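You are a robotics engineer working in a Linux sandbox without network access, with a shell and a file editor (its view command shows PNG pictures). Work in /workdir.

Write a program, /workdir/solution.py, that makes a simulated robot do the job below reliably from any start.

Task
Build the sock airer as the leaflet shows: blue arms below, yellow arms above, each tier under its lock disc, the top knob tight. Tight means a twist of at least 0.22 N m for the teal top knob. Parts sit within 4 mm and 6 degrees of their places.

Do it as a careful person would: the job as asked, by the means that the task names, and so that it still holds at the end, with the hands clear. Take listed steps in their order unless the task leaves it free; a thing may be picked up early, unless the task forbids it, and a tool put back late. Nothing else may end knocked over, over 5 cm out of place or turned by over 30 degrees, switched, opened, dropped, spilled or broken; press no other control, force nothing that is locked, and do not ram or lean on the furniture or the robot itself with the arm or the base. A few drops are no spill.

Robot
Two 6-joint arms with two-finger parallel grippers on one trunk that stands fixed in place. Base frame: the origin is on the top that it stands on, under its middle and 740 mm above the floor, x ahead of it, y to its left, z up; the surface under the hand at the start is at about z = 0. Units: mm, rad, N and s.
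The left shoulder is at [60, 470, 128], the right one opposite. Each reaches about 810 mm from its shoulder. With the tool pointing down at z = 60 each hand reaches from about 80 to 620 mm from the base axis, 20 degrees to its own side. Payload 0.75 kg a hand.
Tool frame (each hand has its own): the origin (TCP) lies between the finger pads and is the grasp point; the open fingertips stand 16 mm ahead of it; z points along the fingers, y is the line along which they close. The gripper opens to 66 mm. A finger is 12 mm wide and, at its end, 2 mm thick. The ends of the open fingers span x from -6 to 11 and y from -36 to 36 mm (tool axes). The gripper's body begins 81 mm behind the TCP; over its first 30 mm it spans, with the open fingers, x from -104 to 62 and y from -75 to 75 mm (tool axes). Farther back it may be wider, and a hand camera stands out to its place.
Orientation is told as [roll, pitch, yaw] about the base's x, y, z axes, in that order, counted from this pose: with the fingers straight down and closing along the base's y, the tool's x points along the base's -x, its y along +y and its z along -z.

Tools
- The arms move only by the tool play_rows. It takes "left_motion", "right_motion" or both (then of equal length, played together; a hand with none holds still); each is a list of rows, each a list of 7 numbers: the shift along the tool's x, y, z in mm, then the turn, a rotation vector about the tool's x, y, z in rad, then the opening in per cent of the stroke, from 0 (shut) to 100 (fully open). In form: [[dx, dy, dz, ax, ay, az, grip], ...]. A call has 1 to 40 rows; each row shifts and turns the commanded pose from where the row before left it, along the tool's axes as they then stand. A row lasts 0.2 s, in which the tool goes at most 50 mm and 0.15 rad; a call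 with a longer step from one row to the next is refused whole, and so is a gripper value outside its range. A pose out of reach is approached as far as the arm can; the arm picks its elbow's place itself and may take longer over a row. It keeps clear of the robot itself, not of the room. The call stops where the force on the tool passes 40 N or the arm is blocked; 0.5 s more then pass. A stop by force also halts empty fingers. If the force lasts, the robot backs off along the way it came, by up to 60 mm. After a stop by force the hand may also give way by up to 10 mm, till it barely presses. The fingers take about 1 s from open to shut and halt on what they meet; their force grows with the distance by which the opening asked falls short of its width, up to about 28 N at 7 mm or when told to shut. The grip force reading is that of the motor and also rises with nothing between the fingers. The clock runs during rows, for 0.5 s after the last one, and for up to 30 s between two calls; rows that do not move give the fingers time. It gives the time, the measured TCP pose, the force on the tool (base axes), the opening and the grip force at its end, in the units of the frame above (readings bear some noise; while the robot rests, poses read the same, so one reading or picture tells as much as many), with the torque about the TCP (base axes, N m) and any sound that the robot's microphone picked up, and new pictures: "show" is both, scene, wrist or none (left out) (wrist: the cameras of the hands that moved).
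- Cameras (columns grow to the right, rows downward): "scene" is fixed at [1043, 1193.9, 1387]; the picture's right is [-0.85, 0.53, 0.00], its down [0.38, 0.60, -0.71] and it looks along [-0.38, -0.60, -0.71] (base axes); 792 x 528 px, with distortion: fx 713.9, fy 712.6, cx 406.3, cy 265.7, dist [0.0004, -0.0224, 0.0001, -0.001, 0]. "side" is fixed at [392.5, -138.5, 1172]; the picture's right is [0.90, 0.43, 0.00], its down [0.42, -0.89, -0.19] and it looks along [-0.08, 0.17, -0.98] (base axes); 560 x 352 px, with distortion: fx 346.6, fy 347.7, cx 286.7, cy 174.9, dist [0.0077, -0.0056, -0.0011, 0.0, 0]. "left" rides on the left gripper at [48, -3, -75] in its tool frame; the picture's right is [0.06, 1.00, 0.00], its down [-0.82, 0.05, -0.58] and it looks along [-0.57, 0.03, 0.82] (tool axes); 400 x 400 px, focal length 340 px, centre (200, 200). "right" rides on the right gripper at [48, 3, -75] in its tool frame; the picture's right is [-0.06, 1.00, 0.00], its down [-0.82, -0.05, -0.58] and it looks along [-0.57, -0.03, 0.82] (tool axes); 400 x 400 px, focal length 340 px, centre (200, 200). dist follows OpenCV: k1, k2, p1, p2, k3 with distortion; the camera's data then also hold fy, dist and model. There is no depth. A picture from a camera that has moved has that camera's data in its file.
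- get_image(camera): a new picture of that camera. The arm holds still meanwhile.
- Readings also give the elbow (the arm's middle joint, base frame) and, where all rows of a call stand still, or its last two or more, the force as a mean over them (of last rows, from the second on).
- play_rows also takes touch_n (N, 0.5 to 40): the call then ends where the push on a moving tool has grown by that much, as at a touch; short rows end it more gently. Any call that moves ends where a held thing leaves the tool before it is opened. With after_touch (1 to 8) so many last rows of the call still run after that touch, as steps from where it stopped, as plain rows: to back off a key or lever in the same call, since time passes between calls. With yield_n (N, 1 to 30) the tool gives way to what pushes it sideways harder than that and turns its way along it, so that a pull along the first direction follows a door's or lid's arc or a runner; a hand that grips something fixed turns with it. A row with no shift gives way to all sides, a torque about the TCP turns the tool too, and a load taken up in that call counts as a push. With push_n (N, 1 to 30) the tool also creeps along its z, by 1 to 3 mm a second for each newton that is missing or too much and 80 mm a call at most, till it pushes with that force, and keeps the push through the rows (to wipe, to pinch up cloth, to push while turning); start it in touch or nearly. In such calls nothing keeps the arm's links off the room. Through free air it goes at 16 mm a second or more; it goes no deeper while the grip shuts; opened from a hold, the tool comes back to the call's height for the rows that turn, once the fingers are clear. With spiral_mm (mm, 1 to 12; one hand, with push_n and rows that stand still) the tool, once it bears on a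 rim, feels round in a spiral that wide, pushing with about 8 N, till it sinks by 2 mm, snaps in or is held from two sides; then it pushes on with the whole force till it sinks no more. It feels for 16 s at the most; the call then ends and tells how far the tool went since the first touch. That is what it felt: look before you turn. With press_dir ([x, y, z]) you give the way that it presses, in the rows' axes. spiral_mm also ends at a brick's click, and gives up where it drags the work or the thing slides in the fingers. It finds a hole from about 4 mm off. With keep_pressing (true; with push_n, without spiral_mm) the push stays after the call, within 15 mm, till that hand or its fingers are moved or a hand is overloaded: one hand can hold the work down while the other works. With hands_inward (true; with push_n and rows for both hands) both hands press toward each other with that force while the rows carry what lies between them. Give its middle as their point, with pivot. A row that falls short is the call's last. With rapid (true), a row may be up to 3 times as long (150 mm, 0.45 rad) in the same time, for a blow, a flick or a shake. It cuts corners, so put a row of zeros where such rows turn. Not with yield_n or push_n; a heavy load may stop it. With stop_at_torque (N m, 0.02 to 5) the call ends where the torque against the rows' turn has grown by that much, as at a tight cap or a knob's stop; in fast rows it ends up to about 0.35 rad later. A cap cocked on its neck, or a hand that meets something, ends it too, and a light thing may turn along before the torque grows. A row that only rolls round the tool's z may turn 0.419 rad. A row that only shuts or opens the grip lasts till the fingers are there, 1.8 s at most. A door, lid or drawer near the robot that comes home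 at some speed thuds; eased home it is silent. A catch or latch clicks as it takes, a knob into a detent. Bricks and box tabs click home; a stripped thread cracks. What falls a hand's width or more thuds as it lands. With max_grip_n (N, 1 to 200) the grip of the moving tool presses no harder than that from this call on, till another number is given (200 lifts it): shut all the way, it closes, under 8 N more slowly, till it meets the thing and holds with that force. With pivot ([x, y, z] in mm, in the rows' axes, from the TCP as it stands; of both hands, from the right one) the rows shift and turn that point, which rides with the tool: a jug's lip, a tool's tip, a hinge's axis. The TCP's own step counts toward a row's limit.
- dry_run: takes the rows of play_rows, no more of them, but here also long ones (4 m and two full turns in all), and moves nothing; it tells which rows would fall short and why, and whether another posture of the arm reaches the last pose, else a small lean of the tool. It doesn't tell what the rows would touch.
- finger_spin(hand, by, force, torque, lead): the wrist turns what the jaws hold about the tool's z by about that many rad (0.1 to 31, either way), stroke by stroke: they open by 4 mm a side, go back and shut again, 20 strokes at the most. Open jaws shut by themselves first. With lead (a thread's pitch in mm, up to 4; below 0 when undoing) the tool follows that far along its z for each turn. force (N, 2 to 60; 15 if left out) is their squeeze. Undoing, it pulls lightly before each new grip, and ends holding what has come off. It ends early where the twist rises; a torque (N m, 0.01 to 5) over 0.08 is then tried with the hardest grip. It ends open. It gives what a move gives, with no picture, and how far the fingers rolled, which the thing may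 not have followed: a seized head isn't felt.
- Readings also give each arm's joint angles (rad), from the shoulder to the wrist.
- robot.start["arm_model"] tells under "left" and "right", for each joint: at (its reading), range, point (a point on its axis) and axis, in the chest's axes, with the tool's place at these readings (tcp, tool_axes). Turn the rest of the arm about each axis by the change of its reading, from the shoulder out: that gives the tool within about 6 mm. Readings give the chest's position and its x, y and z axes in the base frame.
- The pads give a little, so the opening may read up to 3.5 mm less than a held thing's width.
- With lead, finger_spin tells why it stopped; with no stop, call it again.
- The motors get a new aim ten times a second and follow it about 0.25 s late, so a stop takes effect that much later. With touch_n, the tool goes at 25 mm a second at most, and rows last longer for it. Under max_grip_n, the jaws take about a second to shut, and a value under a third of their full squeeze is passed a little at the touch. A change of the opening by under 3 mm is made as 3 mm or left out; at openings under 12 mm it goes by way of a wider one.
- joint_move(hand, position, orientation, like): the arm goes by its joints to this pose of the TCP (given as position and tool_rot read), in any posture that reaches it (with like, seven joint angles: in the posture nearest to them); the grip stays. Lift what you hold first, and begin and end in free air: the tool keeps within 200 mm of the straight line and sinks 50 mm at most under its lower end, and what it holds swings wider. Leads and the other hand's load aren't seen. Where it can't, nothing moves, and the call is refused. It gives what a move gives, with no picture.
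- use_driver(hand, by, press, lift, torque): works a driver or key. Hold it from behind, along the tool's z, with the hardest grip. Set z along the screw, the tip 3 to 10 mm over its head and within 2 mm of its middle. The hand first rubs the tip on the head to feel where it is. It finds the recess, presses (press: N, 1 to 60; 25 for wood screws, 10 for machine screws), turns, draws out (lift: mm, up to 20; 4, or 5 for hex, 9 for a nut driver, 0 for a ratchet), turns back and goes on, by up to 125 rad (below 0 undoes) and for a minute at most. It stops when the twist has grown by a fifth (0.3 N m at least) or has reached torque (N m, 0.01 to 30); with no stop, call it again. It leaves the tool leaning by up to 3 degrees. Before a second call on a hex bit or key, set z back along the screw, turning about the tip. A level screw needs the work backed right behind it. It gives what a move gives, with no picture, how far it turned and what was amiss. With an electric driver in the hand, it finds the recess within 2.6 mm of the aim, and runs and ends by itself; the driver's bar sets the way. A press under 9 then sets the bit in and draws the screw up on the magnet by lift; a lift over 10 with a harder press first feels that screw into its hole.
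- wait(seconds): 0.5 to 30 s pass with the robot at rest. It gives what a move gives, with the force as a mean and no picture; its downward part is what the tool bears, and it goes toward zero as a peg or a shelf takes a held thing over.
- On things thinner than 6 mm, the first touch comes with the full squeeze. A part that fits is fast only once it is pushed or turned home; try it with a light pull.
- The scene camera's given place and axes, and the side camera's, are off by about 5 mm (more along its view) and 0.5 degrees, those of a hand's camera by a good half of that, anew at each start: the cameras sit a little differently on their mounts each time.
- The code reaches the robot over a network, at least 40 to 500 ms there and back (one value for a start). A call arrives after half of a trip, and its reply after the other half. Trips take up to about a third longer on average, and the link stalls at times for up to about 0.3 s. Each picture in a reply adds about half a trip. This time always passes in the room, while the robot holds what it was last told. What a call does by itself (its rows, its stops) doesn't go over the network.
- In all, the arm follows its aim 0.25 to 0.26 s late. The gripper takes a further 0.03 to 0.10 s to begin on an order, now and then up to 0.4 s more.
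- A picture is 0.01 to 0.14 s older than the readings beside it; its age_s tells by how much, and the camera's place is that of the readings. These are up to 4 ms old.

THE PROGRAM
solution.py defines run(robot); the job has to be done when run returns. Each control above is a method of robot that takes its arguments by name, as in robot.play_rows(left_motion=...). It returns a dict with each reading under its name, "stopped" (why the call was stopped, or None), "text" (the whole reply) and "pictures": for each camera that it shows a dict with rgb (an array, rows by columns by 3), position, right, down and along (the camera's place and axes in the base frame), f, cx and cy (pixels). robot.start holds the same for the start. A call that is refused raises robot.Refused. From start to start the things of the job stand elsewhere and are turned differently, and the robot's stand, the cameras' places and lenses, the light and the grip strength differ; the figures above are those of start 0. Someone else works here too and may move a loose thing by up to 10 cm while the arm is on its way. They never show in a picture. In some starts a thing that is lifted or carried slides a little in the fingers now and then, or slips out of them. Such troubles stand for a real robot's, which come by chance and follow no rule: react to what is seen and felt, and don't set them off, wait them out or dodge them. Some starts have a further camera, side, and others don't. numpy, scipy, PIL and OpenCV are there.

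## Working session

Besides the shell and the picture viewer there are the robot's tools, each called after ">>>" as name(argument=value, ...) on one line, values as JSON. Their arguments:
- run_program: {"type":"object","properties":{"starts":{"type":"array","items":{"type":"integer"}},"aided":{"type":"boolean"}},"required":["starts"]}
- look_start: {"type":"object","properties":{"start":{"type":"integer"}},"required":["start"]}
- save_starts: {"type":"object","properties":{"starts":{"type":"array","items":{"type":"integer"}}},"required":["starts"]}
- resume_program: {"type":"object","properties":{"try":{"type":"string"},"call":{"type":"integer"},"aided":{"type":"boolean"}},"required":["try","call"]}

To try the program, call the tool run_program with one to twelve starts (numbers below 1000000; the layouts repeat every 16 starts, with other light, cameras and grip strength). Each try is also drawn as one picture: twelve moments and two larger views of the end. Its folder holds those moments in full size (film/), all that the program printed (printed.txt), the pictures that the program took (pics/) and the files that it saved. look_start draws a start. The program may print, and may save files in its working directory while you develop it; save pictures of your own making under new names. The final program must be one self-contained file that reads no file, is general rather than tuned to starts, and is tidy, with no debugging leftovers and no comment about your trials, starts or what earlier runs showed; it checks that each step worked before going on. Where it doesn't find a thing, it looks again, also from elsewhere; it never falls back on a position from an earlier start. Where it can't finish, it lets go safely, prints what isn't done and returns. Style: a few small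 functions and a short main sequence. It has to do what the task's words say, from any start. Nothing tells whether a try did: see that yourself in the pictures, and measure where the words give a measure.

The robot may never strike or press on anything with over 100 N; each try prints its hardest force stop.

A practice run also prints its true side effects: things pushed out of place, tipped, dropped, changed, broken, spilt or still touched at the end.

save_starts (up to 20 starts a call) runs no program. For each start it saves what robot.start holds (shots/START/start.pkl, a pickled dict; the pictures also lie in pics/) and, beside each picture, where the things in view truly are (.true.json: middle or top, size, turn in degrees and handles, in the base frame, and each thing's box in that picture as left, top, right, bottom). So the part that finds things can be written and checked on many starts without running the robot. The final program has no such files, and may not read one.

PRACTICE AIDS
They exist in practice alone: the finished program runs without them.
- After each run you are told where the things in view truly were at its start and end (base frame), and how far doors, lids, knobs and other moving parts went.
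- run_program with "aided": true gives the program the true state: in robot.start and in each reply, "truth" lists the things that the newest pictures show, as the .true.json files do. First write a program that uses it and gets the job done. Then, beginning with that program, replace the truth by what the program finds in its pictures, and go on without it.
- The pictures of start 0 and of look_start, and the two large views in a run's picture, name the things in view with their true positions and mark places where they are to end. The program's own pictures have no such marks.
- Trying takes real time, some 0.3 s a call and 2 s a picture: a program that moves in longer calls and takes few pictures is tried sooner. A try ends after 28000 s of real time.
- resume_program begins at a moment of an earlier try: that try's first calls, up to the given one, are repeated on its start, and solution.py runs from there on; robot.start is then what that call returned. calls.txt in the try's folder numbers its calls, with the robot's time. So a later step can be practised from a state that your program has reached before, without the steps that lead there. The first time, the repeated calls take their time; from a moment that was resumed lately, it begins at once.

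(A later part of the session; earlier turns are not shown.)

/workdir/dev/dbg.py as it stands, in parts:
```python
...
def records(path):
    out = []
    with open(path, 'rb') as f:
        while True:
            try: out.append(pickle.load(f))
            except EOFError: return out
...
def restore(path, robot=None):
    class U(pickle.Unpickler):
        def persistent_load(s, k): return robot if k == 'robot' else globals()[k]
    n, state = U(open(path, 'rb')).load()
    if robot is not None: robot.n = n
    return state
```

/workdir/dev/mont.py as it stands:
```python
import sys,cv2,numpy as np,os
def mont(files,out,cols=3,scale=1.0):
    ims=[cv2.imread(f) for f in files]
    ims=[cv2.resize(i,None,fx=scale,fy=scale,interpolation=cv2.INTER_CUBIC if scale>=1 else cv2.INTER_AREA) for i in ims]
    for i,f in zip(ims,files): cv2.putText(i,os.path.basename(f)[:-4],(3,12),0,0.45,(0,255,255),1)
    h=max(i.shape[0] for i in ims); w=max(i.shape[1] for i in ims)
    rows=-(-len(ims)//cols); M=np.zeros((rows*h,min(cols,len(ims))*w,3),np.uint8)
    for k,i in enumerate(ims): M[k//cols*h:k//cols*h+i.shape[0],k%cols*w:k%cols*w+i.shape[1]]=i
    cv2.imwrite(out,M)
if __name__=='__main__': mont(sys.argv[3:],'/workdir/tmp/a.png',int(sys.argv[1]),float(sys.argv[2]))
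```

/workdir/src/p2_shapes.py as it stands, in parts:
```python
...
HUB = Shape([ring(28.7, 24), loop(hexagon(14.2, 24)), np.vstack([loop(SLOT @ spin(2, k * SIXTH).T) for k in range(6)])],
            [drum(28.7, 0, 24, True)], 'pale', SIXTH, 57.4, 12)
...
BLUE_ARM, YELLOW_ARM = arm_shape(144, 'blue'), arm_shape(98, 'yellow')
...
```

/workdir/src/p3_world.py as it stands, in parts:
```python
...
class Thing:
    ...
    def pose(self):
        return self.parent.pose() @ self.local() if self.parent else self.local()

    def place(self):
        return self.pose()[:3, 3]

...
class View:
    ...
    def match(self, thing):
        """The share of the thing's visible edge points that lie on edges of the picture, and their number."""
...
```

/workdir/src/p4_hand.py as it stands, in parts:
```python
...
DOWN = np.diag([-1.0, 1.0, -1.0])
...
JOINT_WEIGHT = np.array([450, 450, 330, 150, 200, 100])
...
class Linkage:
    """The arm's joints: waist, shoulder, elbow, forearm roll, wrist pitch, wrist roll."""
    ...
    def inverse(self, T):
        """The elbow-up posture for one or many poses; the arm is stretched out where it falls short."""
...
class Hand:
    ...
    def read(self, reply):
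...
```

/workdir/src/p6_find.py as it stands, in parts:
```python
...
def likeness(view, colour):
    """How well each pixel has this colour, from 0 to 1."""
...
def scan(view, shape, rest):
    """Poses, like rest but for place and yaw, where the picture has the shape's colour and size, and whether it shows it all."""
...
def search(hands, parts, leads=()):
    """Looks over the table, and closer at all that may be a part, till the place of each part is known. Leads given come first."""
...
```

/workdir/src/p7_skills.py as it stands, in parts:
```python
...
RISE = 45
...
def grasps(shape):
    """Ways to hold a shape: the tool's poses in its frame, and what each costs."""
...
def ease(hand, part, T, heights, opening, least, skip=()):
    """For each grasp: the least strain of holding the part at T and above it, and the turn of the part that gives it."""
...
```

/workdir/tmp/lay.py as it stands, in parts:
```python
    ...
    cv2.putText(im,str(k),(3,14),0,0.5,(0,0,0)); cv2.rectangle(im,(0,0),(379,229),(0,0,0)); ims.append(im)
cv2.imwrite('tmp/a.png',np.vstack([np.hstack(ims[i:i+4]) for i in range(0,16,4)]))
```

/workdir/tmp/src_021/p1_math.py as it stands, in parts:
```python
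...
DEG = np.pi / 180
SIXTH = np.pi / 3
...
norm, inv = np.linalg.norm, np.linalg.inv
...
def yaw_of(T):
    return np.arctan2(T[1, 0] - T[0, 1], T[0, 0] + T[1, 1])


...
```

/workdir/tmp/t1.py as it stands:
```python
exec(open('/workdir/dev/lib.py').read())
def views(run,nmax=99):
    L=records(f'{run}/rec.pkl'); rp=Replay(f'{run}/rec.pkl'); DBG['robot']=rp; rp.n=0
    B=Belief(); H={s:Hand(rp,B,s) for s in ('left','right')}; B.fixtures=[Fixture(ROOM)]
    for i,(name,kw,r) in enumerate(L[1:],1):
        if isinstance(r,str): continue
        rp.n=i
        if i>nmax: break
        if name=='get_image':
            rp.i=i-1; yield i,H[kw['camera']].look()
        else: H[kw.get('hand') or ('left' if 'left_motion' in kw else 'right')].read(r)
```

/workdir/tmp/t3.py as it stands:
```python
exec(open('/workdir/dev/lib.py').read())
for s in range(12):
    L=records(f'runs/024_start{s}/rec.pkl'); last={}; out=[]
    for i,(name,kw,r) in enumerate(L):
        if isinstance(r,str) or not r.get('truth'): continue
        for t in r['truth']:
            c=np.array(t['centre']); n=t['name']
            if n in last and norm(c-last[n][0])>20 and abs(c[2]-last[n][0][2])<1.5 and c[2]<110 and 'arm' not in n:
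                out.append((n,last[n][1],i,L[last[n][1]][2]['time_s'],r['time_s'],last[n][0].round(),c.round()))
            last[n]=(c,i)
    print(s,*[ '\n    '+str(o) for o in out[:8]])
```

```bash
cd /workdir; sed -i "s/L\[last\[n\]\[1\]\]\[2\]\['time_s'\],r\['time_s'\]/r.get('time_s')/" tmp/t3.py; python3 tmp/t3.py 2>&1 | cut -c1-170 | head -50; ls runs/024_start3/ck*; cat > tmp/t4.py <<'E'
exec(open('/workdir/dev/lib.py').read())
hands,kit,done=restore('runs/024_start3/ck0492.pkl')
hub=kit[HUB][1]; h=hands[0]; print(hub.place(), h.links.upper,h.links.fore,h.links.tool,h.links.low,h.links.high)
poses,costs=grasps(YELLOW_ARM)
def tab(c): return '\n'.join('   out%2d '%o+' | '.join(' '.join('%3.1f'%v if np.isfinite(v) else ' . ' for v in r) for r in a) for o,a in zip((16,24,34,46,60),c.reshape(5,2,-1)) if o in (16,34,60))
for arm in kit[YELLOW_ARM][::2]:
    print('arm',arm.place().round(),round(yaw_of(arm.pose())/DEG)); print(tab(ease(h,arm,arm.pose(),(5,RISE),27,3)[0]))
for k in range(6):
    g=hub.pose()@pose(turn=k*SIXTH*Z)@pose((18.85,0,24)); print('slot',g[:3,3].round(),round(yaw_of(g)/DEG)); print(tab(ease(h,arm,g,(5,40),17,2)[0]))
E
python3 tmp/t4.py
```

```text
0 
    ('white hub', 0, 0, 0.0, array([310.,  -6.,  12.]), array([455., 133.,  12.])) 
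    ('white hub', 0, 1, 0.9, array([455., 133.,  12.]), array([310.,  -6.,  12.])) 
    ('white hub', 1, 1, 0.9, array([310.,  -6.,  12.]), array([455., 133.,  12.])) 
    ('white hub', 1, 2, 2.0, array([455., 133.,  12.]), array([310.,  -6.,  12.])) 
    ('white hub', 2, 2, 2.0, array([310.,  -6.,  12.]), array([455., 133.,  12.])) 
    ('white hub', 2, 3, 3.2, array([455., 133.,  12.]), array([310.,  -6.,  12.])) 
    ('white hub', 3, 3, 3.2, array([310.,  -6.,  12.]), array([455., 133.,  12.])) 
    ('white hub', 3, 4, 8.4, array([455., 133.,  12.]), array([310.,  -6.,  12.]))
1 
    ('white hub', 0, 0, 0.0, array([396.,   1.,  12.]), array([385., 109.,  12.])) 
    ('white hub', 0, 1, 1.0, array([385., 109.,  12.]), array([396.,   1.,  12.])) 
    ('white hub', 1, 1, 1.0, array([396.,   1.,  12.]), array([385., 109.,  12.])) 
    ('white hub', 1, 2, 1.9, array([385., 109.,  12.]), array([396.,   1.,  12.])) 
    ('white hub', 2, 2, 1.9, array([396.,   1.,  12.]), array([385., 109.,  12.])) 
    ('white hub', 2, 3, 5.3, array([385., 109.,  12.]), array([396.,   1.,  12.])) 
    ('white hub', 3, 3, 5.3, array([396.,   1.,  12.]), array([385., 109.,  12.])) 
    ('white hub', 3, 4, 9.3, array([385., 109.,  12.]), array([396.,   1.,  12.]))
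2 
    ('white hub', 0, 0, 0.0, array([ 452., -123.,   12.]), array([490.,  13.,  12.])) 
    ('white hub', 0, 1, 1.2, array([490.,  13.,  12.]), array([ 452., -123.,   12.])) 
    ('white hub', 1, 1, 1.2, array([ 452., -123.,   12.]), array([490.,  13.,  12.])) 
    ('white hub', 1, 2, 2.1, array([490.,  13.,  12.]), array([ 452., -123.,   12.])) 
    ('white hub', 2, 2, 2.1, array([ 452., -123.,   12.]), array([490.,  13.,  12.])) 
    ('white hub', 2, 3, 6.5, array([490.,  13.,  12.]), array([ 452., -123.,   12.])) 
    ('white hub', 3, 3, 6.5, array([ 452., -123.,   12.]), array([490.,  13.,  12.])) 
    ('white hub', 3, 4, 9.5, array([490.,  13.,  12.]), array([ 452., -123.,   12.]))
3 
    ('white hub', 0, 0, 0.0, array([375., -45.,  12.]), array([378., 150.,  12.])) 
    ('white hub', 0, 1, 1.1, array([378., 150.,  12.]), array([375., -45.,  12.])) 
    ('white hub', 1, 1, 1.1, array([375., -45.,  12.]), array([378., 150.,  12.])) 
    ('white hub', 1, 2, 2.2, array([378., 150.,  12.]), array([375., -45.,  12.])) 
    ('white hub', 2, 2, 2.2, array([375., -45.,  12.]), array([378., 150.,  12.])) 
    ('white hub', 2, 3, 5.7, array([378., 150.,  12.]), array([375., -45.,  12.])) 
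    ('white hub', 3, 3, 5.7, array([375., -45.,  12.]), array([378., 150.,  12.])) 
    ('white hub', 3, 4, 10.0, array([378., 150.,  12.]), array([375., -45.,  12.]))
4 
    ('white hub', 0, 0, 0.0, array([427., -36.,  12.]), array([419., 151.,  12.])) 
    ('white hub', 0, 1, 1.0, array([419., 151.,  12.]), array([427., -36.,  12.])) 
    ('white hub', 1, 1, 1.0, array([427., -36.,  12.]), array([419., 151.,  12.])) 
    ('white hub', 1, 2, 2.2, array([419., 151.,  12.]), array([427., -36.,  12.])) 
    ('white hub', 2, 2, 2.2, array([427., -36.,  12.]), array([419., 151.,  12.])) 
    ('white hub', 2, 3, 5.2, array([419., 151.,  12.]), array([427., -36.,  12.])) 
    ('white hub', 3, 3, 5.2, array([427., -36.,  12.]), array([419., 151.,  12.])) 
    ('white hub', 3, 4, 9.6, array([419., 151.,  12.]), array([427., -36.,  12.]))
5 
    ('white hub', 0, 0, 0.0, array([410., -62.,  12.]), array([221., -91.,  12.])) 
    ('white hub', 0, 1, 1.1, array([221., -91.,  12.]), array([410., -62.,  12.])) 
    ('white hub', 1, 1, 1.1, array([410., -62.,  12.]), array([221., -91.,  12.])) 
    ('white hub', 1, 2, 1.9, array([221., -91.,  12.]), array([410., -62.,  12.])) 
runs/024_start3/ck0060.pkl
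runs/024_start3/ck0150.pkl
runs/024_start3/ck0179.pkl
runs/024_start3/ck0210.pkl
runs/024_start3/ck0238.pkl
runs/024_start3/ck0264.pkl
runs/024_start3/ck0295.pkl
runs/024_start3/ck0322.pkl
runs/024_start3/ck0350.pkl
runs/024_start3/ck0373.pkl
runs/024_start3/ck0401.pkl
runs/024_start3/ck0431.pkl
runs/024_start3/ck0461.pkl
runs/024_start3/ck0492.pkl
[164.03  -9.62 281.  ] 305.82722246392655 300.0423470112177 199.72415978043315 [-3.05 -1.82  0.03 -3.05 -1.83 -3.05] [3.05 1.22 3.11 3.05 2.2  3.05]
arm [115. 254.  50.] 106
   out16  .   .   .   .   .   .   .   .   .  | 0.2 0.1 0.0 0.2  .   .   .   .   . 
   out34  .   .   .   .   .   .   .   .   .  |  .  0.1 0.1 0.0 0.5  .   .   .   . 
   out60  .   .   .   .   .   .   .   .   .  |  .   .  0.2 0.0 0.0 0.1  .   .   . 
arm [200. 278.  50.] 106
   out16 0.7 0.5 0.4 0.2 0.1 0.4  .   .   .  | 0.1 0.1 0.0 0.0 0.0 0.0 0.0 0.1 0.1
   out34 0.7 0.5 0.3 0.2 0.3  .   .   .   .  | 0.1 0.1 0.0 0.0 0.0 0.0 0.0 0.1 0.2
   out60 0.6 0.4 0.2 0.4  .   .   .   .   .  | 0.7 0.1 0.1 0.0 0.0 0.0 0.0 0.1 0.2
arm [285. 303.  50.] 106
   out16 0.2 0.1 0.1 0.0 0.0 0.0 0.0 0.1 0.2 | 0.1 0.0 0.0 0.0 0.0 0.0 0.0 0.1 0.1
   out34 0.1 0.1 0.1 0.0 0.0 0.0 0.1 0.1 0.2 | 0.1 0.0 0.0 0.0 0.0 0.0 0.0 0.1 0.2
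   out60 0.1 0.1 0.0 0.0 0.0 0.0 0.1 0.1 0.2 | 0.1 0.0 0.0 0.0 0.0 0.0 0.0 0.1 0.2
slot [180.  -0. 305.] 30
   out16  .   .   .   .   .   .   .   .  0.3 |  .   .   .   .   .   .   .   .   . 
   out34  .   .   .   .   .   .   .   .  0.2 |  .   .   .   .   .   .   .   .   . 
   out60  .   .   .   .   .   .   .   .  0.3 |  .   .   .   .   .   .   .   .   . 
slot [164.   9. 305.] 90
   out16  .   .   .   .  1.0 0.7 0.5 0.4 0.3 | 0.2 0.2  .   .   .   .   .   .   . 
   out34  .   .   .   .  0.6 0.5 0.4 0.2 0.1 | 0.0 0.0 0.2  .   .   .   .   .   . 
   out60  .   .   .   .  0.5 0.4 0.3 0.2 0.1 | 0.0 0.0 0.1  .   .   .   .   .   . 
slot [148.  -0. 305.] 150
   out16  .   .   .   .   .  0.6  .   .   .  | 0.5 0.9  .   .   .   .   .   .   . 
   out34  .   .   .   .   .   .   .   .   .  |  .  0.6  .   .   .   .   .   .   . 
   out60  .   .   .   .   .   .   .   .   .  |  .   .   .   .   .   .   .   .   . 
slot [148. -19. 305.] -150
   out16  .   .   .   .   .   .   .   .   .  |  .   .   .   .   .   .   .   .  0.3
   out34  .   .   .   .   .   .   .   .   .  |  .   .   .   .   .   .   .   .  0.2
   out60  .   .   .   .   .   .   .   .   .  |  .   .   .   .   .   .   .   .  0.2
slot [164. -29. 305.] -90
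   out16 0.5  .   .   .   .   .   .   .   .  |  .   .   .   .   .   .  0.8 0.6 0.4
   out34 0.6  .   .   .   .   .   .   .   .  |  .   .   .   .   .   .  0.7 0.5 0.4
   out60  .   .   .   .   .   .   .   .   .  |  .   .   .   .   .   .   .  0.6 0.4
slot [180. -19. 305.] -30
   out16  .   .   .   .   .   .   .   .   .  |  .   .   .   .   .   .  0.8 0.2 0.3
   out34  .   .   .   .   .   .   .   .   .  |  .   .   .   .   .   .   .  0.1 0.1
   out60  .   .   .   .   .   .   .   .   .  |  .   .   .   .   .   .   .  0.2 0.1
```

```bash
cd /workdir; cat > tmp/t3.py <<'E'
exec(open('/workdir/dev/lib.py').read())
for s in sys.argv[1:]:
    L=[x for x in records(f'runs/{s}/rec.pkl') if not isinstance(x[2],str)]; last=None; tm=0; pos={}
    print(s)
    for i,(name,kw,r) in enumerate(L):
        tm=r.get('time_s',tm)
        for h in ('left','right'):
            if h+'_position' in r: pos[h]=np.round(r[h+'_position']),r[h+'_grip_width']
        T=r.get('truth') or []
        if not T: continue
        if last:
            for t in T:
                c=np.array(t['centre']); same=[np.array(u['centre']) for u in last if u['name']==t['name']]
                if len(same)==sum(u['name']==t['name'] for u in T) and same:
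                    o=min(same,key=lambda u:norm(u-c))
                    if 18<norm(o-c) and abs(o[2]-c[2])<0.7 and min(norm(p[0][:2]-c[:2])+abs(p[0][2]-c[2])*0.5+99*(p[1]>62) for p in pos.values())>60: print('   ',i,tm,t['name'],o.round(),c.round(),pos)
        last=T
E
python3 tmp/t3.py 024_start{0..11} 2>&1 | sed 's/array//g' | cut -c1-200 | head -50
```

```text
024_start0
    964 1799.0 short yellow arm [247.  59. 289.] [240.  78. 289.] {'left': (([198.,  49., 332.]), 43.8), 'right': (([ 308., -472.,  297.]), 17.8)}
    975 1810.5 short yellow arm [205. 106. 289.] [187. 111. 289.] {'left': (([196.,  50., 335.]), 31.8), 'right': (([ 308., -472.,  297.]), 17.8)}
024_start1
    780 1503.4 short yellow arm [189. 108. 288.] [169. 107. 288.] {'left': (([174.,  48., 354.]), 31.7), 'right': (([ 305., -470.,  298.]), 66.0)}
    780 1503.4 short yellow arm [131.  87. 288.] [121.  68. 288.] {'left': (([174.,  48., 354.]), 31.7), 'right': (([ 305., -470.,  298.]), 66.0)}
    780 1503.4 short yellow arm [237.  68. 288.] [227.  84. 288.] {'left': (([174.,  48., 354.]), 31.7), 'right': (([ 305., -470.,  298.]), 66.0)}
    781 1510.0 short yellow arm [121.  68. 288.] [133.  89. 288.] {'left': (([181.,  51., 357.]), 31.1), 'right': (([ 305., -470.,  298.]), 66.0)}
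    917 1832.7 short yellow arm [207. 105. 289.] [189. 109. 289.] {'left': (([180.,  52., 352.]), 31.0), 'right': (([ 305., -470.,  298.]), 66.0)}
    917 1832.7 short yellow arm [146. 102. 289.] [130.  89. 289.] {'left': (([180.,  52., 352.]), 31.0), 'right': (([ 305., -470.,  298.]), 66.0)}
024_start2
024_start3
    67 272.7 grey lock disc [365.  53.   5.] [393.  40.   5.] {'left': (([360.,  52.,  46.]), 66.0), 'right': (([ 319., -472.,  299.]), 66.0)}
024_start4
    710 1363.9 short yellow arm [218.  58. 288.] [232.  40. 288.] {'left': (([180.,  15., 357.]), 30.8), 'right': (([ 305., -472.,  297.]), 64.6)}
024_start5
    765 1495.0 short yellow arm [125.  70. 288.] [132.  87. 288.] {'left': (([180.,  56., 352.]), 30.4), 'right': (([ 310., -476.,  298.]), 18.0)}
    958 1892.5 short yellow arm [143.  98. 289.] [129.  82. 289.] {'left': (([175.,  48., 345.]), 30.4), 'right': (([ 310., -476.,  298.]), 18.0)}
024_start6
    701 1577.9 short yellow arm [155.  80. 289.] [176.  84. 289.] {'left': (([182.,  23., 350.]), 30.7), 'right': (([ 307., -466.,  298.]), 66.0)}
    808 1895.5 short yellow arm [198.  84. 289.] [180.  88. 289.] {'left': (([171.,  26., 354.]), 31.9), 'right': (([ 307., -466.,  298.]), 66.0)}
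024_start7
    336 766.0 long blue arm [234. -23. 194.] [237.  -3. 194.] {'left': (([309., 458., 298.]), 22.3), 'right': (([197.,  18., 231.]), 9.0)}
    723 1473.1 short yellow arm [108.   9. 288.] [121.  -9. 288.] {'left': (([155.,  52., 358.]), 31.9), 'right': (([ 303., -473.,  301.]), 18.0)}
    724 1476.4 short yellow arm [121.  -9. 288.] [108.   8. 288.] {'left': (([171.,  48., 364.]), 31.6), 'right': (([ 303., -473.,  301.]), 18.0)}
    724 1476.4 short yellow arm [182. -20. 288.] [162. -24. 288.] {'left': (([171.,  48., 364.]), 31.6), 'right': (([ 303., -473.,  301.]), 18.0)}
024_start8
    53 215.6 airer foot [197.  31.  31.] [241. -58.  31.] {'left': (([195.,  30., 102.]), 66.0), 'right': (([ 308., -470.,  297.]), 66.0)}
024_start9
024_start10
    703 1326.1 short yellow arm [158. 109. 288.] [176. 110. 288.] {'left': (([168.,  58., 351.]), 30.4), 'right': (([ 294., -482.,  300.]), 66.1)}
024_start11
    180 455.0 white hub [419.  50.  12.] [363.  40.  12.] {'left': (([414.,  52.,  53.]), 65.9), 'right': (([ 304., -477.,  294.]), 49.9)}
```

```bash
cd /workdir; cat > tmp/t2.py <<'E'
exec(open('/workdir/tmp/t1.py').read())
ims=[]
for i,v in views('runs/024_start2',20):
    l=likeness(v,'yellow')
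    if l.sum()>600:
        ims.append(np.vstack([v.rgb[...,::-1],np.repeat((l*255).astype(np.uint8)[...,None],3,2)]))
        print(i,[(round(float(s),2),T[:2,3].round(),bool(w)) for s,T,w in scan(v,YELLOW_ARM,pose(50*Z))])
cv2.imwrite('tmp/a.png',np.hstack(ims))
E
python3 tmp/t2.py; grep yellow runs/024_start2/notes.txt | cut -c1-250 | head -20
```

```text
12 [(0.95, array([333., 273.]), True), (0.93, array([293., 257.]), True), (0.91, array([370., 288.]), True), (0.85, array([255., 237.]), False)]
14 [(0.5, array([309., 275.]), True), (0.47, array([349., 289.]), True), (0.46, array([416., 324.]), True)]
16 [(0.93, array([255., 237.]), True), (0.92, array([292., 254.]), False), (0.89, array([370., 290.]), False), (0.81, array([332., 270.]), False)]
19 []
[12] see left yellow arm(0.78,90,1.4mm,0.3d)
[12] see left yellow arm(0.87,86,1.6mm,0.5d)
[12] see left yellow arm(0.79,97,3.4mm,0.3d)
[14] see left lock disc(0.94,55,4.6mm,0.3d) yellow arm(0.81,75,2.2mm,0.3d) yellow arm(0.83,75,2.2mm,0.3d)
[14] see left yellow arm(0.81,84,7.5mm,0.5d)
[16] see left foot(1.00,70,2.2mm,0.4d) yellow arm(0.81,66,0.8mm,0.4d) yellow arm(0.79,74,0.8mm,0.4d) yellow arm(0.74,87,0.7mm,0.4d)
[16] see left yellow arm(0.80,96,0.9mm,0.2d)
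[39] FAILED cannot find the yellow arm
```

View /workdir/tmp/a.png

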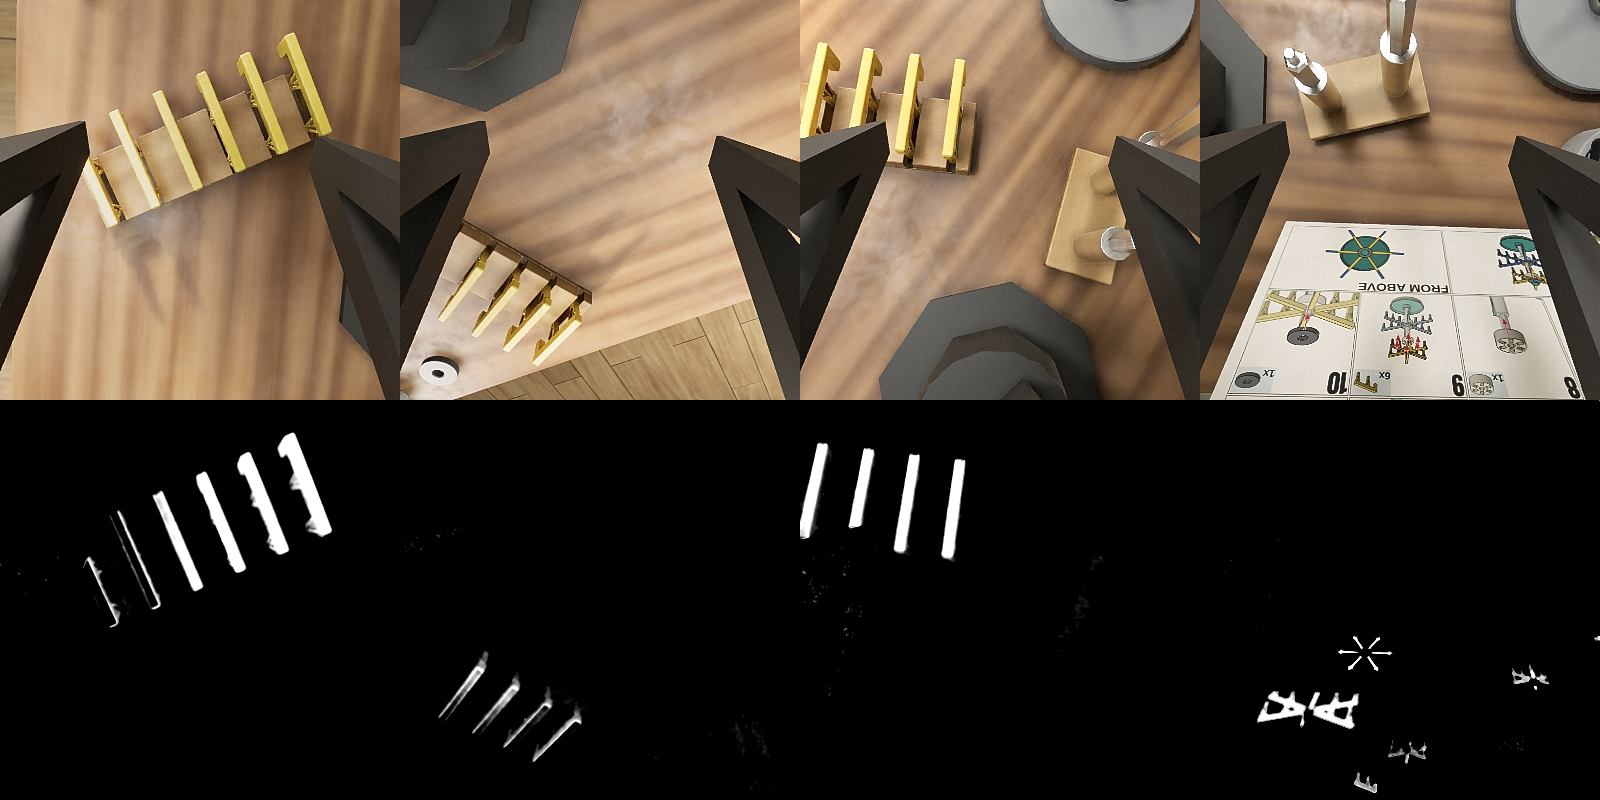

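```bash
cd /workdir; grep -n "RESULT\|!blue arm" runs/024_start6/notes.txt | cut -c1-160 | head -24; python3 - <<'E'
import re,glob,numpy as np
# final approach statistics: miss at last level, number of calls
res=[]
for d in glob.glob('/workdir/runs/024_start*'):
    L=open(d+'/notes.txt').read().split('\n'); part=None; prev=None; k=0
    for l in L:
        m=re.match(r'\[(\d+)\] (.*)',l)
        if not m: continue
        n,t=int(m[1]),m[2]
        if t.startswith('PLAN'): part=' '.join(t.split()[1:3]); 
        mm=re.match(r'   level (\d+) \[(.*)\]',t)
        if mm:
            k+=1; v=np.array(mm[2].split(),float)
            if k%3==0: res.append((part,n-prev,np.hypot(*v[:2]),v[2]))
            prev=n
for p in sorted(set(r[0] for r in res)):
    a=np.array([r[1:] for r in res if r[0]==p]); print(p,len(a),'calls',np.bincount(a[:,0].astype(int)),'miss',np.sort(a[:,1])[::-1][:5].round(1))
E
```

```text
50:[32] see right !blue arm(0.58,109,0.0mm,0.0d)
51:[32] see right !blue arm(0.59,101,0.0mm,0.0d)
167:[189] RESULT dish [ 0.11 -0.02 -0.16] [-0.31 -0.06 -0.  ]
191:[217] RESULT long pole [ 0.01  0.07 -0.44] [-0.16  0.   -0.64]
217:[247] RESULT hub [ 0.19 -0.33  0.16] [0.16 0.03 0.24]
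241:[274] RESULT blue arm [-0.03  0.01  0.56] [0.   4.95 0.03]
265:[300] RESULT blue arm [-0.01  0.07  0.6 ] [-0.01  4.45  0.07]
289:[325] RESULT blue arm [-0.05  0.13  0.44] [-0.01  4.19  0.24]
312:[349] RESULT blue arm [ 0.63 -0.12  0.82] [-0.    3.01  0.43]
335:[376] see right !blue arm(0.26,68,0.0mm,0.0d)
336:[379] see right !blue arm(0.32,100,1.3mm,0.2d) hub(0.70,48,1.4mm,0.2d) !long pole(0.41,30,1.4mm,0.1d)
337:[379] RESULT blue arm [ 0.02 -0.    0.63] [ 0.  4. -0.]
361:[406] RESULT blue arm [0.12 0.26 0.58] [-0.01  4.06  0.49]
386:[430] RESULT lock disc [-0.3  -0.18  0.46] [-0.1  -0.02  0.  ]
410:[455] RESULT short pole [-0.14  0.    0.14] [ 0.04 -0.39 -0.98]
435:[480] RESULT hub [0.16 0.05 0.05] [ 0.09  0.11 -0.04]
458:[509] RESULT yellow arm [0.03 0.11 0.68] [-0.01  3.26  0.59]
482:[535] RESULT yellow arm [0.04 0.23 0.65] [0.08 3.87 0.88]
507:[567] RESULT yellow arm [0.7  0.08 0.75] [ 0.03  4.35 -0.22]
531:[592] RESULT yellow arm [ 0.25 -0.34  0.42] [0.06 4.68 0.21]
555:[621] RESULT yellow arm [ 0.42 -0.27  0.81] [-0.11  3.2   0.18]
579:[648] RESULT yellow arm [0.05 0.02 0.7 ] [-0.14  3.55  0.57]
603:[673] RESULT lock disc [ 0.42 -0.02  0.28] [-0.11 -0.05 -0.  ]
686:[813] RESULT knob [-0.12 -0.15 -0.03] [-0.03  0.07 -0.  ]
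blue arm 52 calls [ 0 20 10  5  8  9] miss [2.1 2.1 1.2 1.2 1. ]
dish right 9 calls [0 1 1 1 3 3] miss [2.4 0.7 0.6 0.6 0.4]
knob left 7 calls [0 2 1 1 1 2] miss [1.4 0.9 0.4 0.4 0.3]
yellow arm 42 calls [ 0 11  4  8  2 17] miss [2.6 2.  2.  1.7 1.1]
```

```bash
cd /workdir; cat dev/replay.py; cat > tmp/t5.py <<'E'
exec(open('/workdir/dev/lib.py').read())
import re
run=sys.argv[1]; L=[x for x in records(f'runs/{run}/rec.pkl') if not isinstance(x[2],str)]
lk={s:Linkage(L[0][2],s) for s in ('left','right')}
notes=open(f'runs/{run}/notes.txt').read().split('\n'); lv=[(int(m[1]),m[2]) for l in notes if (m:=re.match(r'\[(\d+)\]    level \d+ (\[.*\])',l))]
shown=0
for k in range(2,len(lv),3):
    n,miss=lv[k]; v=np.array(miss[1:-1].split(),float)
    if np.hypot(*v[:2])<1.0: continue
    print(run,n,miss); side='left' if 'left_motion' in L[n][1] else 'right'; Q=[]
    for i in range(lv[k-2][0],n+1):
        r=L[i][2]; T=pose(r[side+'_position'],Rotation.from_euler('xyz',r[side+'_tool_rot']).as_matrix()@DOWN); Q.append((lk[side].inverse(T),T[:3,3]))
    for q,p in Q: print('    ',((q-Q[-1][0])*JOINT_WEIGHT).round(1),(p-Q[-1][1]).round(1))
E
for s in 6 0 5; do python3 tmp/t5.py 024_start$s; done | head -70
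```

```text
import sys
run_dir=sys.argv[1]; src=open(sys.argv[2] if len(sys.argv)>2 else '/workdir/solution.py').read()
exec(compile(src,'solution.py','exec')); DBG['dir']='/workdir/tmp'; open('/workdir/tmp/notes.txt','w')
run(Replay(run_dir+'/rec.pkl'))
024_start6 370 [2.1  0.08 1.25]
     [  0.9   5.3 -17.2   0.1  10.1  -1.3] [-1.2 -0.1  9.9]
     [ 1.1  2.4 -7.9  0.1  4.8 -0.4] [-1.4  0.   4.6]
     [ 1.1  1.6 -0.1  0.1  0.5  0.1] [-1.3  0.1 -1.6]
     [ 1.1  1.4 -0.1  0.1  0.5  0.1] [-1.3  0.  -1.5]
     [1.1 1.1 0.2 0.1 0.5 0.1] [-1.4 -0.2 -1.4]
     [ 3.5  1.  -3.1 -0.1  0.6  0.2] [-3.3  1.8  1.8]
     [0. 0. 0. 0. 0. 0.] [0. 0. 0.]
024_start0 352 [ 1.19 -0.09 -0.53]
     [  0.5   0.1 -12.8   0.    7.3   0.8] [-0.7  0.5 11.7]
     [-0.3 -0.9 -4.   0.2  2.5  0.2] [-0.1 -0.2  4.6]
     [-1.6 -0.5  1.   1.   0.1 -0.2] [ 0.2 -0.7 -0.4]
     [-0.9  1.8  0.2  1.2  0.6  0.1] [-0.7 -0.1 -2.2]
     [-0.5  0.6 -0.4  1.8  0.3 -0.4] [-1.6  0.6  0. ]
     [-0.6  0.9 -1.6  1.   0.5  0.4] [-0.3  0.8  0.7]
     [0. 0. 0. 0. 0. 0.] [0. 0. 0.]
024_start0 573 [-0.17  2.01 -0.2 ]
     [  0.2  11.5 -28.3  -1.6   8.3  -3. ] [ 0.9 -0.9 12. ]
     [ -1.9   4.9 -11.9  -1.1   2.3  -1.4] [-1.3 -2.5  5.4]
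     [-1.2  1.7 -2.   0.3  0.  -0.1] [-0.1 -1.2 -0.2]
     [-1.1  1.5 -1.7  0.3 -0.  -0. ] [-0.1 -1.1 -0.2]
     [-1.1  1.7 -2.2  0.3  0.2 -0.1] [-0.1 -1.1  0. ]
     [-0.7  1.3 -1.6  0.  -1.8  0.3] [ 0.6 -2.6  0.1]
     [0. 0. 0. 0. 0. 0.] [0. 0. 0.]
024_start5 290 [-1.2  -1.71 -2.86]
     [ -0.5   4.6 -19.5  -0.2   9.1   0.4] [ 0.8  0.2 12.5]
     [ -0.2   3.4 -13.8  -0.4   5.7   0.4] [0.9 0.9 8.9]
     [-0.4 -0.3 -0.8 -0.2 -0.3 -0.6] [0.9 0.4 1.4]
     [-0.7 -0.9 -3.9 -0.1 -1.7 -0.1] [1.7 2.7 6. ]
     [-0.9 -6.5  7.4  0.1 -3.  -0.2] [ 0.6 -1.8  1.1]
     [ 0.6 -4.7  5.4  0.  -1.6  0.1] [-1.2 -1.5  0.5]
     [0. 0. 0. 0. 0. 0.] [0. 0. 0.]
024_start5 612 [-2.57  0.1   0.98]
     [ -0.8  14.7 -27.9  -0.2   9.1  -3.6] [ 1.4 -1.4  8.1]
     [ -0.8   8.2 -13.3   0.    3.9  -2. ] [ 0.8 -1.8  2.8]
     [ 0.1  5.2 -4.7  1.8  1.5 -0.3] [ 3.  -1.  -2.3]
     [ 0.8  0.1 -0.   2.  -1.   0.4] [ 3.3 -0.3 -1.1]
     [ 1.7 -0.3  3.6  1.  -2.   0.7] [ 2.9 -0.6 -3.1]
     [ 2.5  5.  -0.2  0.5  0.   0.1] [ 3.9 -1.4 -4.9]
     [0. 0. 0. 0. 0. 0.] [0. 0. 0.]
024_start5 670 [-1.45 -1.33 -3.45]
     [ -0.2   9.8 -25.3   0.8  10.9   1.7] [ 0.2  0.3 13.2]
     [  0.2   3.3 -10.3   0.3   4.7   1.2] [0.3 0.7 6. ]
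     [ 0.  -1.5 -1.5  0.8  0.5  0. ] [0.9 1.  3. ]
     [-0.2 -1.9  0.2  0.8 -0.2 -0.3] [0.8 0.9 1.9]
     [ 1.8 -2.1 -3.5  0.2  0.2  0.2] [1.8 0.8 5.3]
     [-2.1 -4.5  0.4  0.1 -1.   0. ] [-1.8  0.9  4. ]
     [0. 0. 0. 0. 0. 0.] [0. 0. 0.]
024_start5 761 [ 1.35  0.39 -1.51]
     [ -3.6   8.6 -19.1   0.3   7.2   1.1] [-3.1 -1.7  9. ]
     [ -3.6   7.4 -12.3   0.5   5.9   0.7] [-2.9 -1.2  3.8]
     [-2.1  1.6 -1.5  0.3  1.2 -0.3] [-1.7 -0.5 -0.3]
     [-2.1  1.1 -1.   0.1  0.9 -0.1] [-1.8 -0.4 -0.3]
     [-2.3 -0.8  0.2  0.1 -0.6 -0.1] [-2.  -0.7  0.8]
     [-0.9  6.9 -3.6  0.2  2.  -0.1] [-0.5 -2.5 -3.4]
     [0. 0. 0. 0. 0. 0.] [0. 0. 0.]
```

```bash
cd /workdir; python3 - <<'E'
import re,glob,numpy as np,collections
A=collections.defaultdict(list);B=collections.defaultdict(list);C=collections.defaultdict(list)
for d in glob.glob('/workdir/runs/024_start*'):
    L=open(d+'/notes.txt').read().split('\n')
    for i,l in enumerate(L):
        if 'RESULT' in l:
            name=re.match(r'\[\d+\] RESULT (.*?) \[',l)[1]; s=[x for x in L[max(0,i-4):i] if '] see' in x][-2:]
            for D,x in zip((A,B),s):
                m=re.search(name+r'\((-?[\d.]+),(\d+),([\d.]+)mm,([\d.]+)d',x); D[name].append([float(v) for v in m.groups()] if m else [-1,0,0,0])
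        m=re.match(r'\[\d+\] SEATED (.*) (\S+) (\d)',l)
        if m: C[m[1]].append(float(m[2]))
for n in A:
    a,b=np.array(A[n]),np.array(B[n]); print(n,len(a),'held',np.sort(a[:,0])[:4],np.median(a[:,0]),'mm',np.sort(a[:,2])[-3:],'| free',np.sort(b[:,0])[:4],np.median(b[:,0]),'n',b[:,1].min(),'| left',np.round(np.percentile(C[n],[0,50,100]),1))
E
```

```text
dish 9 held [0.6  0.64 0.64 0.66] 0.72 mm [0.1 0.1 0.2] | free [0.93 0.95 0.97 0.97] 0.97 n 74.0 | left [-3.  -0.2  1.5]
long pole 9 held [0.68 0.78 0.87 0.87] 0.87 mm [0.4 0.4 0.4] | free [0.88 0.89 0.89 0.9 ] 0.92 n 94.0 | left [-2.9 -2.3  0.1]
hub 17 held [0.52 0.57 0.62 0.63] 0.66 mm [0.2 0.2 0.2] | free [0.83 0.83 0.83 0.84] 0.87 n 132.0 | left [-3.  -0.7  1.7]
blue arm 51 held [0.26 0.51 0.67 0.67] 0.92 mm [0.2 0.2 0.6] | free [0.32 0.57 0.58 0.59] 0.87 n 31.0 | left [-2.9  0.8  2.9]
lock disc 15 held [0.7  0.71 0.73 0.78] 0.95 mm [0.1 0.2 0.2] | free [0.93 0.96 0.96 0.97] 0.98 n 85.0 | left [-1.1  0.2  2.5]
short pole 8 held [0.67 0.75 0.76 0.79] 0.8049999999999999 mm [0.1 0.2 0.4] | free [0.84 0.86 0.9  0.91] 0.91 n 68.0 | left [-1.1  0.3  2.9]
yellow arm 42 held [0.56 0.64 0.65 0.68] 0.91 mm [0.1 0.2 0.2] | free [0.75 0.79 0.83 0.87] 0.975 n 55.0 | left [-0.9  0.   3. ]
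knob 7 held [0.01 0.18 0.18 0.23] 0.23 mm [0. 0. 0.] | free [0.85 0.86 0.87 0.89] 0.89 n 60.0 | left [0.6 1.6 2.9]
```

```bash
cd /workdir; cat > tmp/t6.py <<'E'
exec(open('/workdir/dev/lib.py').read())
for run in sys.argv[1:]:
    L=[x for x in records(f'runs/{run}/rec.pkl') if not isinstance(x[2],str)]
    for i,(n,kw,r) in enumerate(L):
        if 'left the tool' in r.get('text',''):
            s='left' if 'left_motion' in kw else 'right'; print(run,i)
            for j in range(i-4,i+2):
                n,kw,r=L[j]; print('    ',n,len(kw.get(s+'_motion',[])),r.get('time_s'),r.get(s+'_position'),r.get(s+'_grip_width'),r.get('stopped'))
E
python3 tmp/t6.py 024_start1 024_start11
```

```text
024_start1 102
     play_rows 7 325.4 [281.2, 208.0, 67.2] 32.8 None
     get_image 0 None None None None
     play_rows 8 327.9 [149.2, 275.0, 58.0] 32.8 None
     play_rows 3 329.1 [139.3, 296.8, 61.6] 32.8 None
     play_rows 7 331.2 [139.2, 296.4, 39.9] 0.0 stopped in row 7 (left hand): the held thing left the tool; the commanded pose is now the measured one
     play_rows 2 332.4 [139.3, 296.5, 39.9] 10.0 None
024_start1 190
     play_rows 3 471.3 [386.3, 115.9, 23.4] 65.5 None
     play_rows 2 472.5 [386.1, 115.5, 23.5] 56.9 None
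     play_rows 7 474.5 [385.2, 116.9, 67.6] 56.9 None
     get_image 0 None None None None
     play_rows 40 479.2 [343.0, 113.1, 128.8] 9.3 stopped in row 16 (left hand): the held thing left the tool; the commanded pose is now the measured one
     play_rows 2 480.6 [343.0, 113.0, 128.9] 18.0 None
024_start1 637
     get_image 0 None None None None
     play_rows 3 1250.5 [363.3, 317.4, 75.7] 26.6 None
     play_rows 5 1252.1 [363.5, 317.2, 63.7] 26.6 None
     play_rows 2 1253.3 [363.9, 317.4, 63.3] 8.8 None
     play_rows 7 1254.7 [364.8, 317.4, 100.7] 0.0 stopped in row 5 (left hand): the held thing left the tool; the commanded pose is now the measured one
     get_image 0 None None None None
024_start11 312
     play_rows 3 666.3 [348.5, -302.4, 63.6] 26.9 None
     play_rows 2 667.6 [348.7, -302.7, 63.3] 9.0 None
     play_rows 7 669.6 [348.9, -304.5, 108.8] 9.0 None
     get_image 0 None None None None
     play_rows 7 672.6 [330.4, -222.0, 138.6] 0.0 stopped in row 6 (right hand): the held thing left the tool; the commanded pose is now the measured one
     play_rows 2 673.8 [330.6, -222.2, 138.6] 9.9 None
```

```bash
cd /workdir/runs/024_start11; ls v03*.jpg | tr '\n' ' '; sed -n 1,12p ../../dev/crop.py; python3 ../../dev/mont.py 3 0.66 $(ls v03[1-9]*.jpg | sed -n 2,7p)
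```

```text
v0300_right.jpg v0303_right.jpg v0305_right.jpg v0311_right.jpg v0316_right.jpg v0318_right.jpg v0320_right.jpg v0323_right.jpg v0326_right.jpg v0330_right.jpg v0332_right.jpg v0340_right.jpg v0342_right.jpg v0345_right.jpg v0347_right.jpg v0349_right.jpg v0357_right.jpg v0359_right.jpg v0362_right.jpg v0365_right.jpg v0368_right.jpg v0371_right.jpg v0373_right.jpg v0375_right.jpg v0382_right.jpg v0384_right.jpg v0387_right.jpg v0390_right.jpg v0393_right.jpg v0396_right.jpg v0398_right.jpg import sys,cv2,numpy as np
# usage: size cols file:cx,cy,half ...
S=int(sys.argv[1]); cols=int(sys.argv[2]); ims=[]
for a in sys.argv[3:]:
    f,b=a.split(':'); cx,cy,h=map(int,b.split(','))
    im=cv2.imread(f); k=S/(2*h)
    M=np.array([[k,0,-(cx-h)*k+(k-1)/2],[0,k,-(cy-h)*k+(k-1)/2]])
    ims.append(cv2.warpAffine(im,M,(S,S),flags=cv2.INTER_CUBIC))
while len(ims)%cols: ims.append(np.zeros_like(ims[0]))
cv2.imwrite('/workdir/tmp/a.png',np.vstack([np.hstack(ims[i:i+cols]) for i in range(0,len(ims),cols)]))
```

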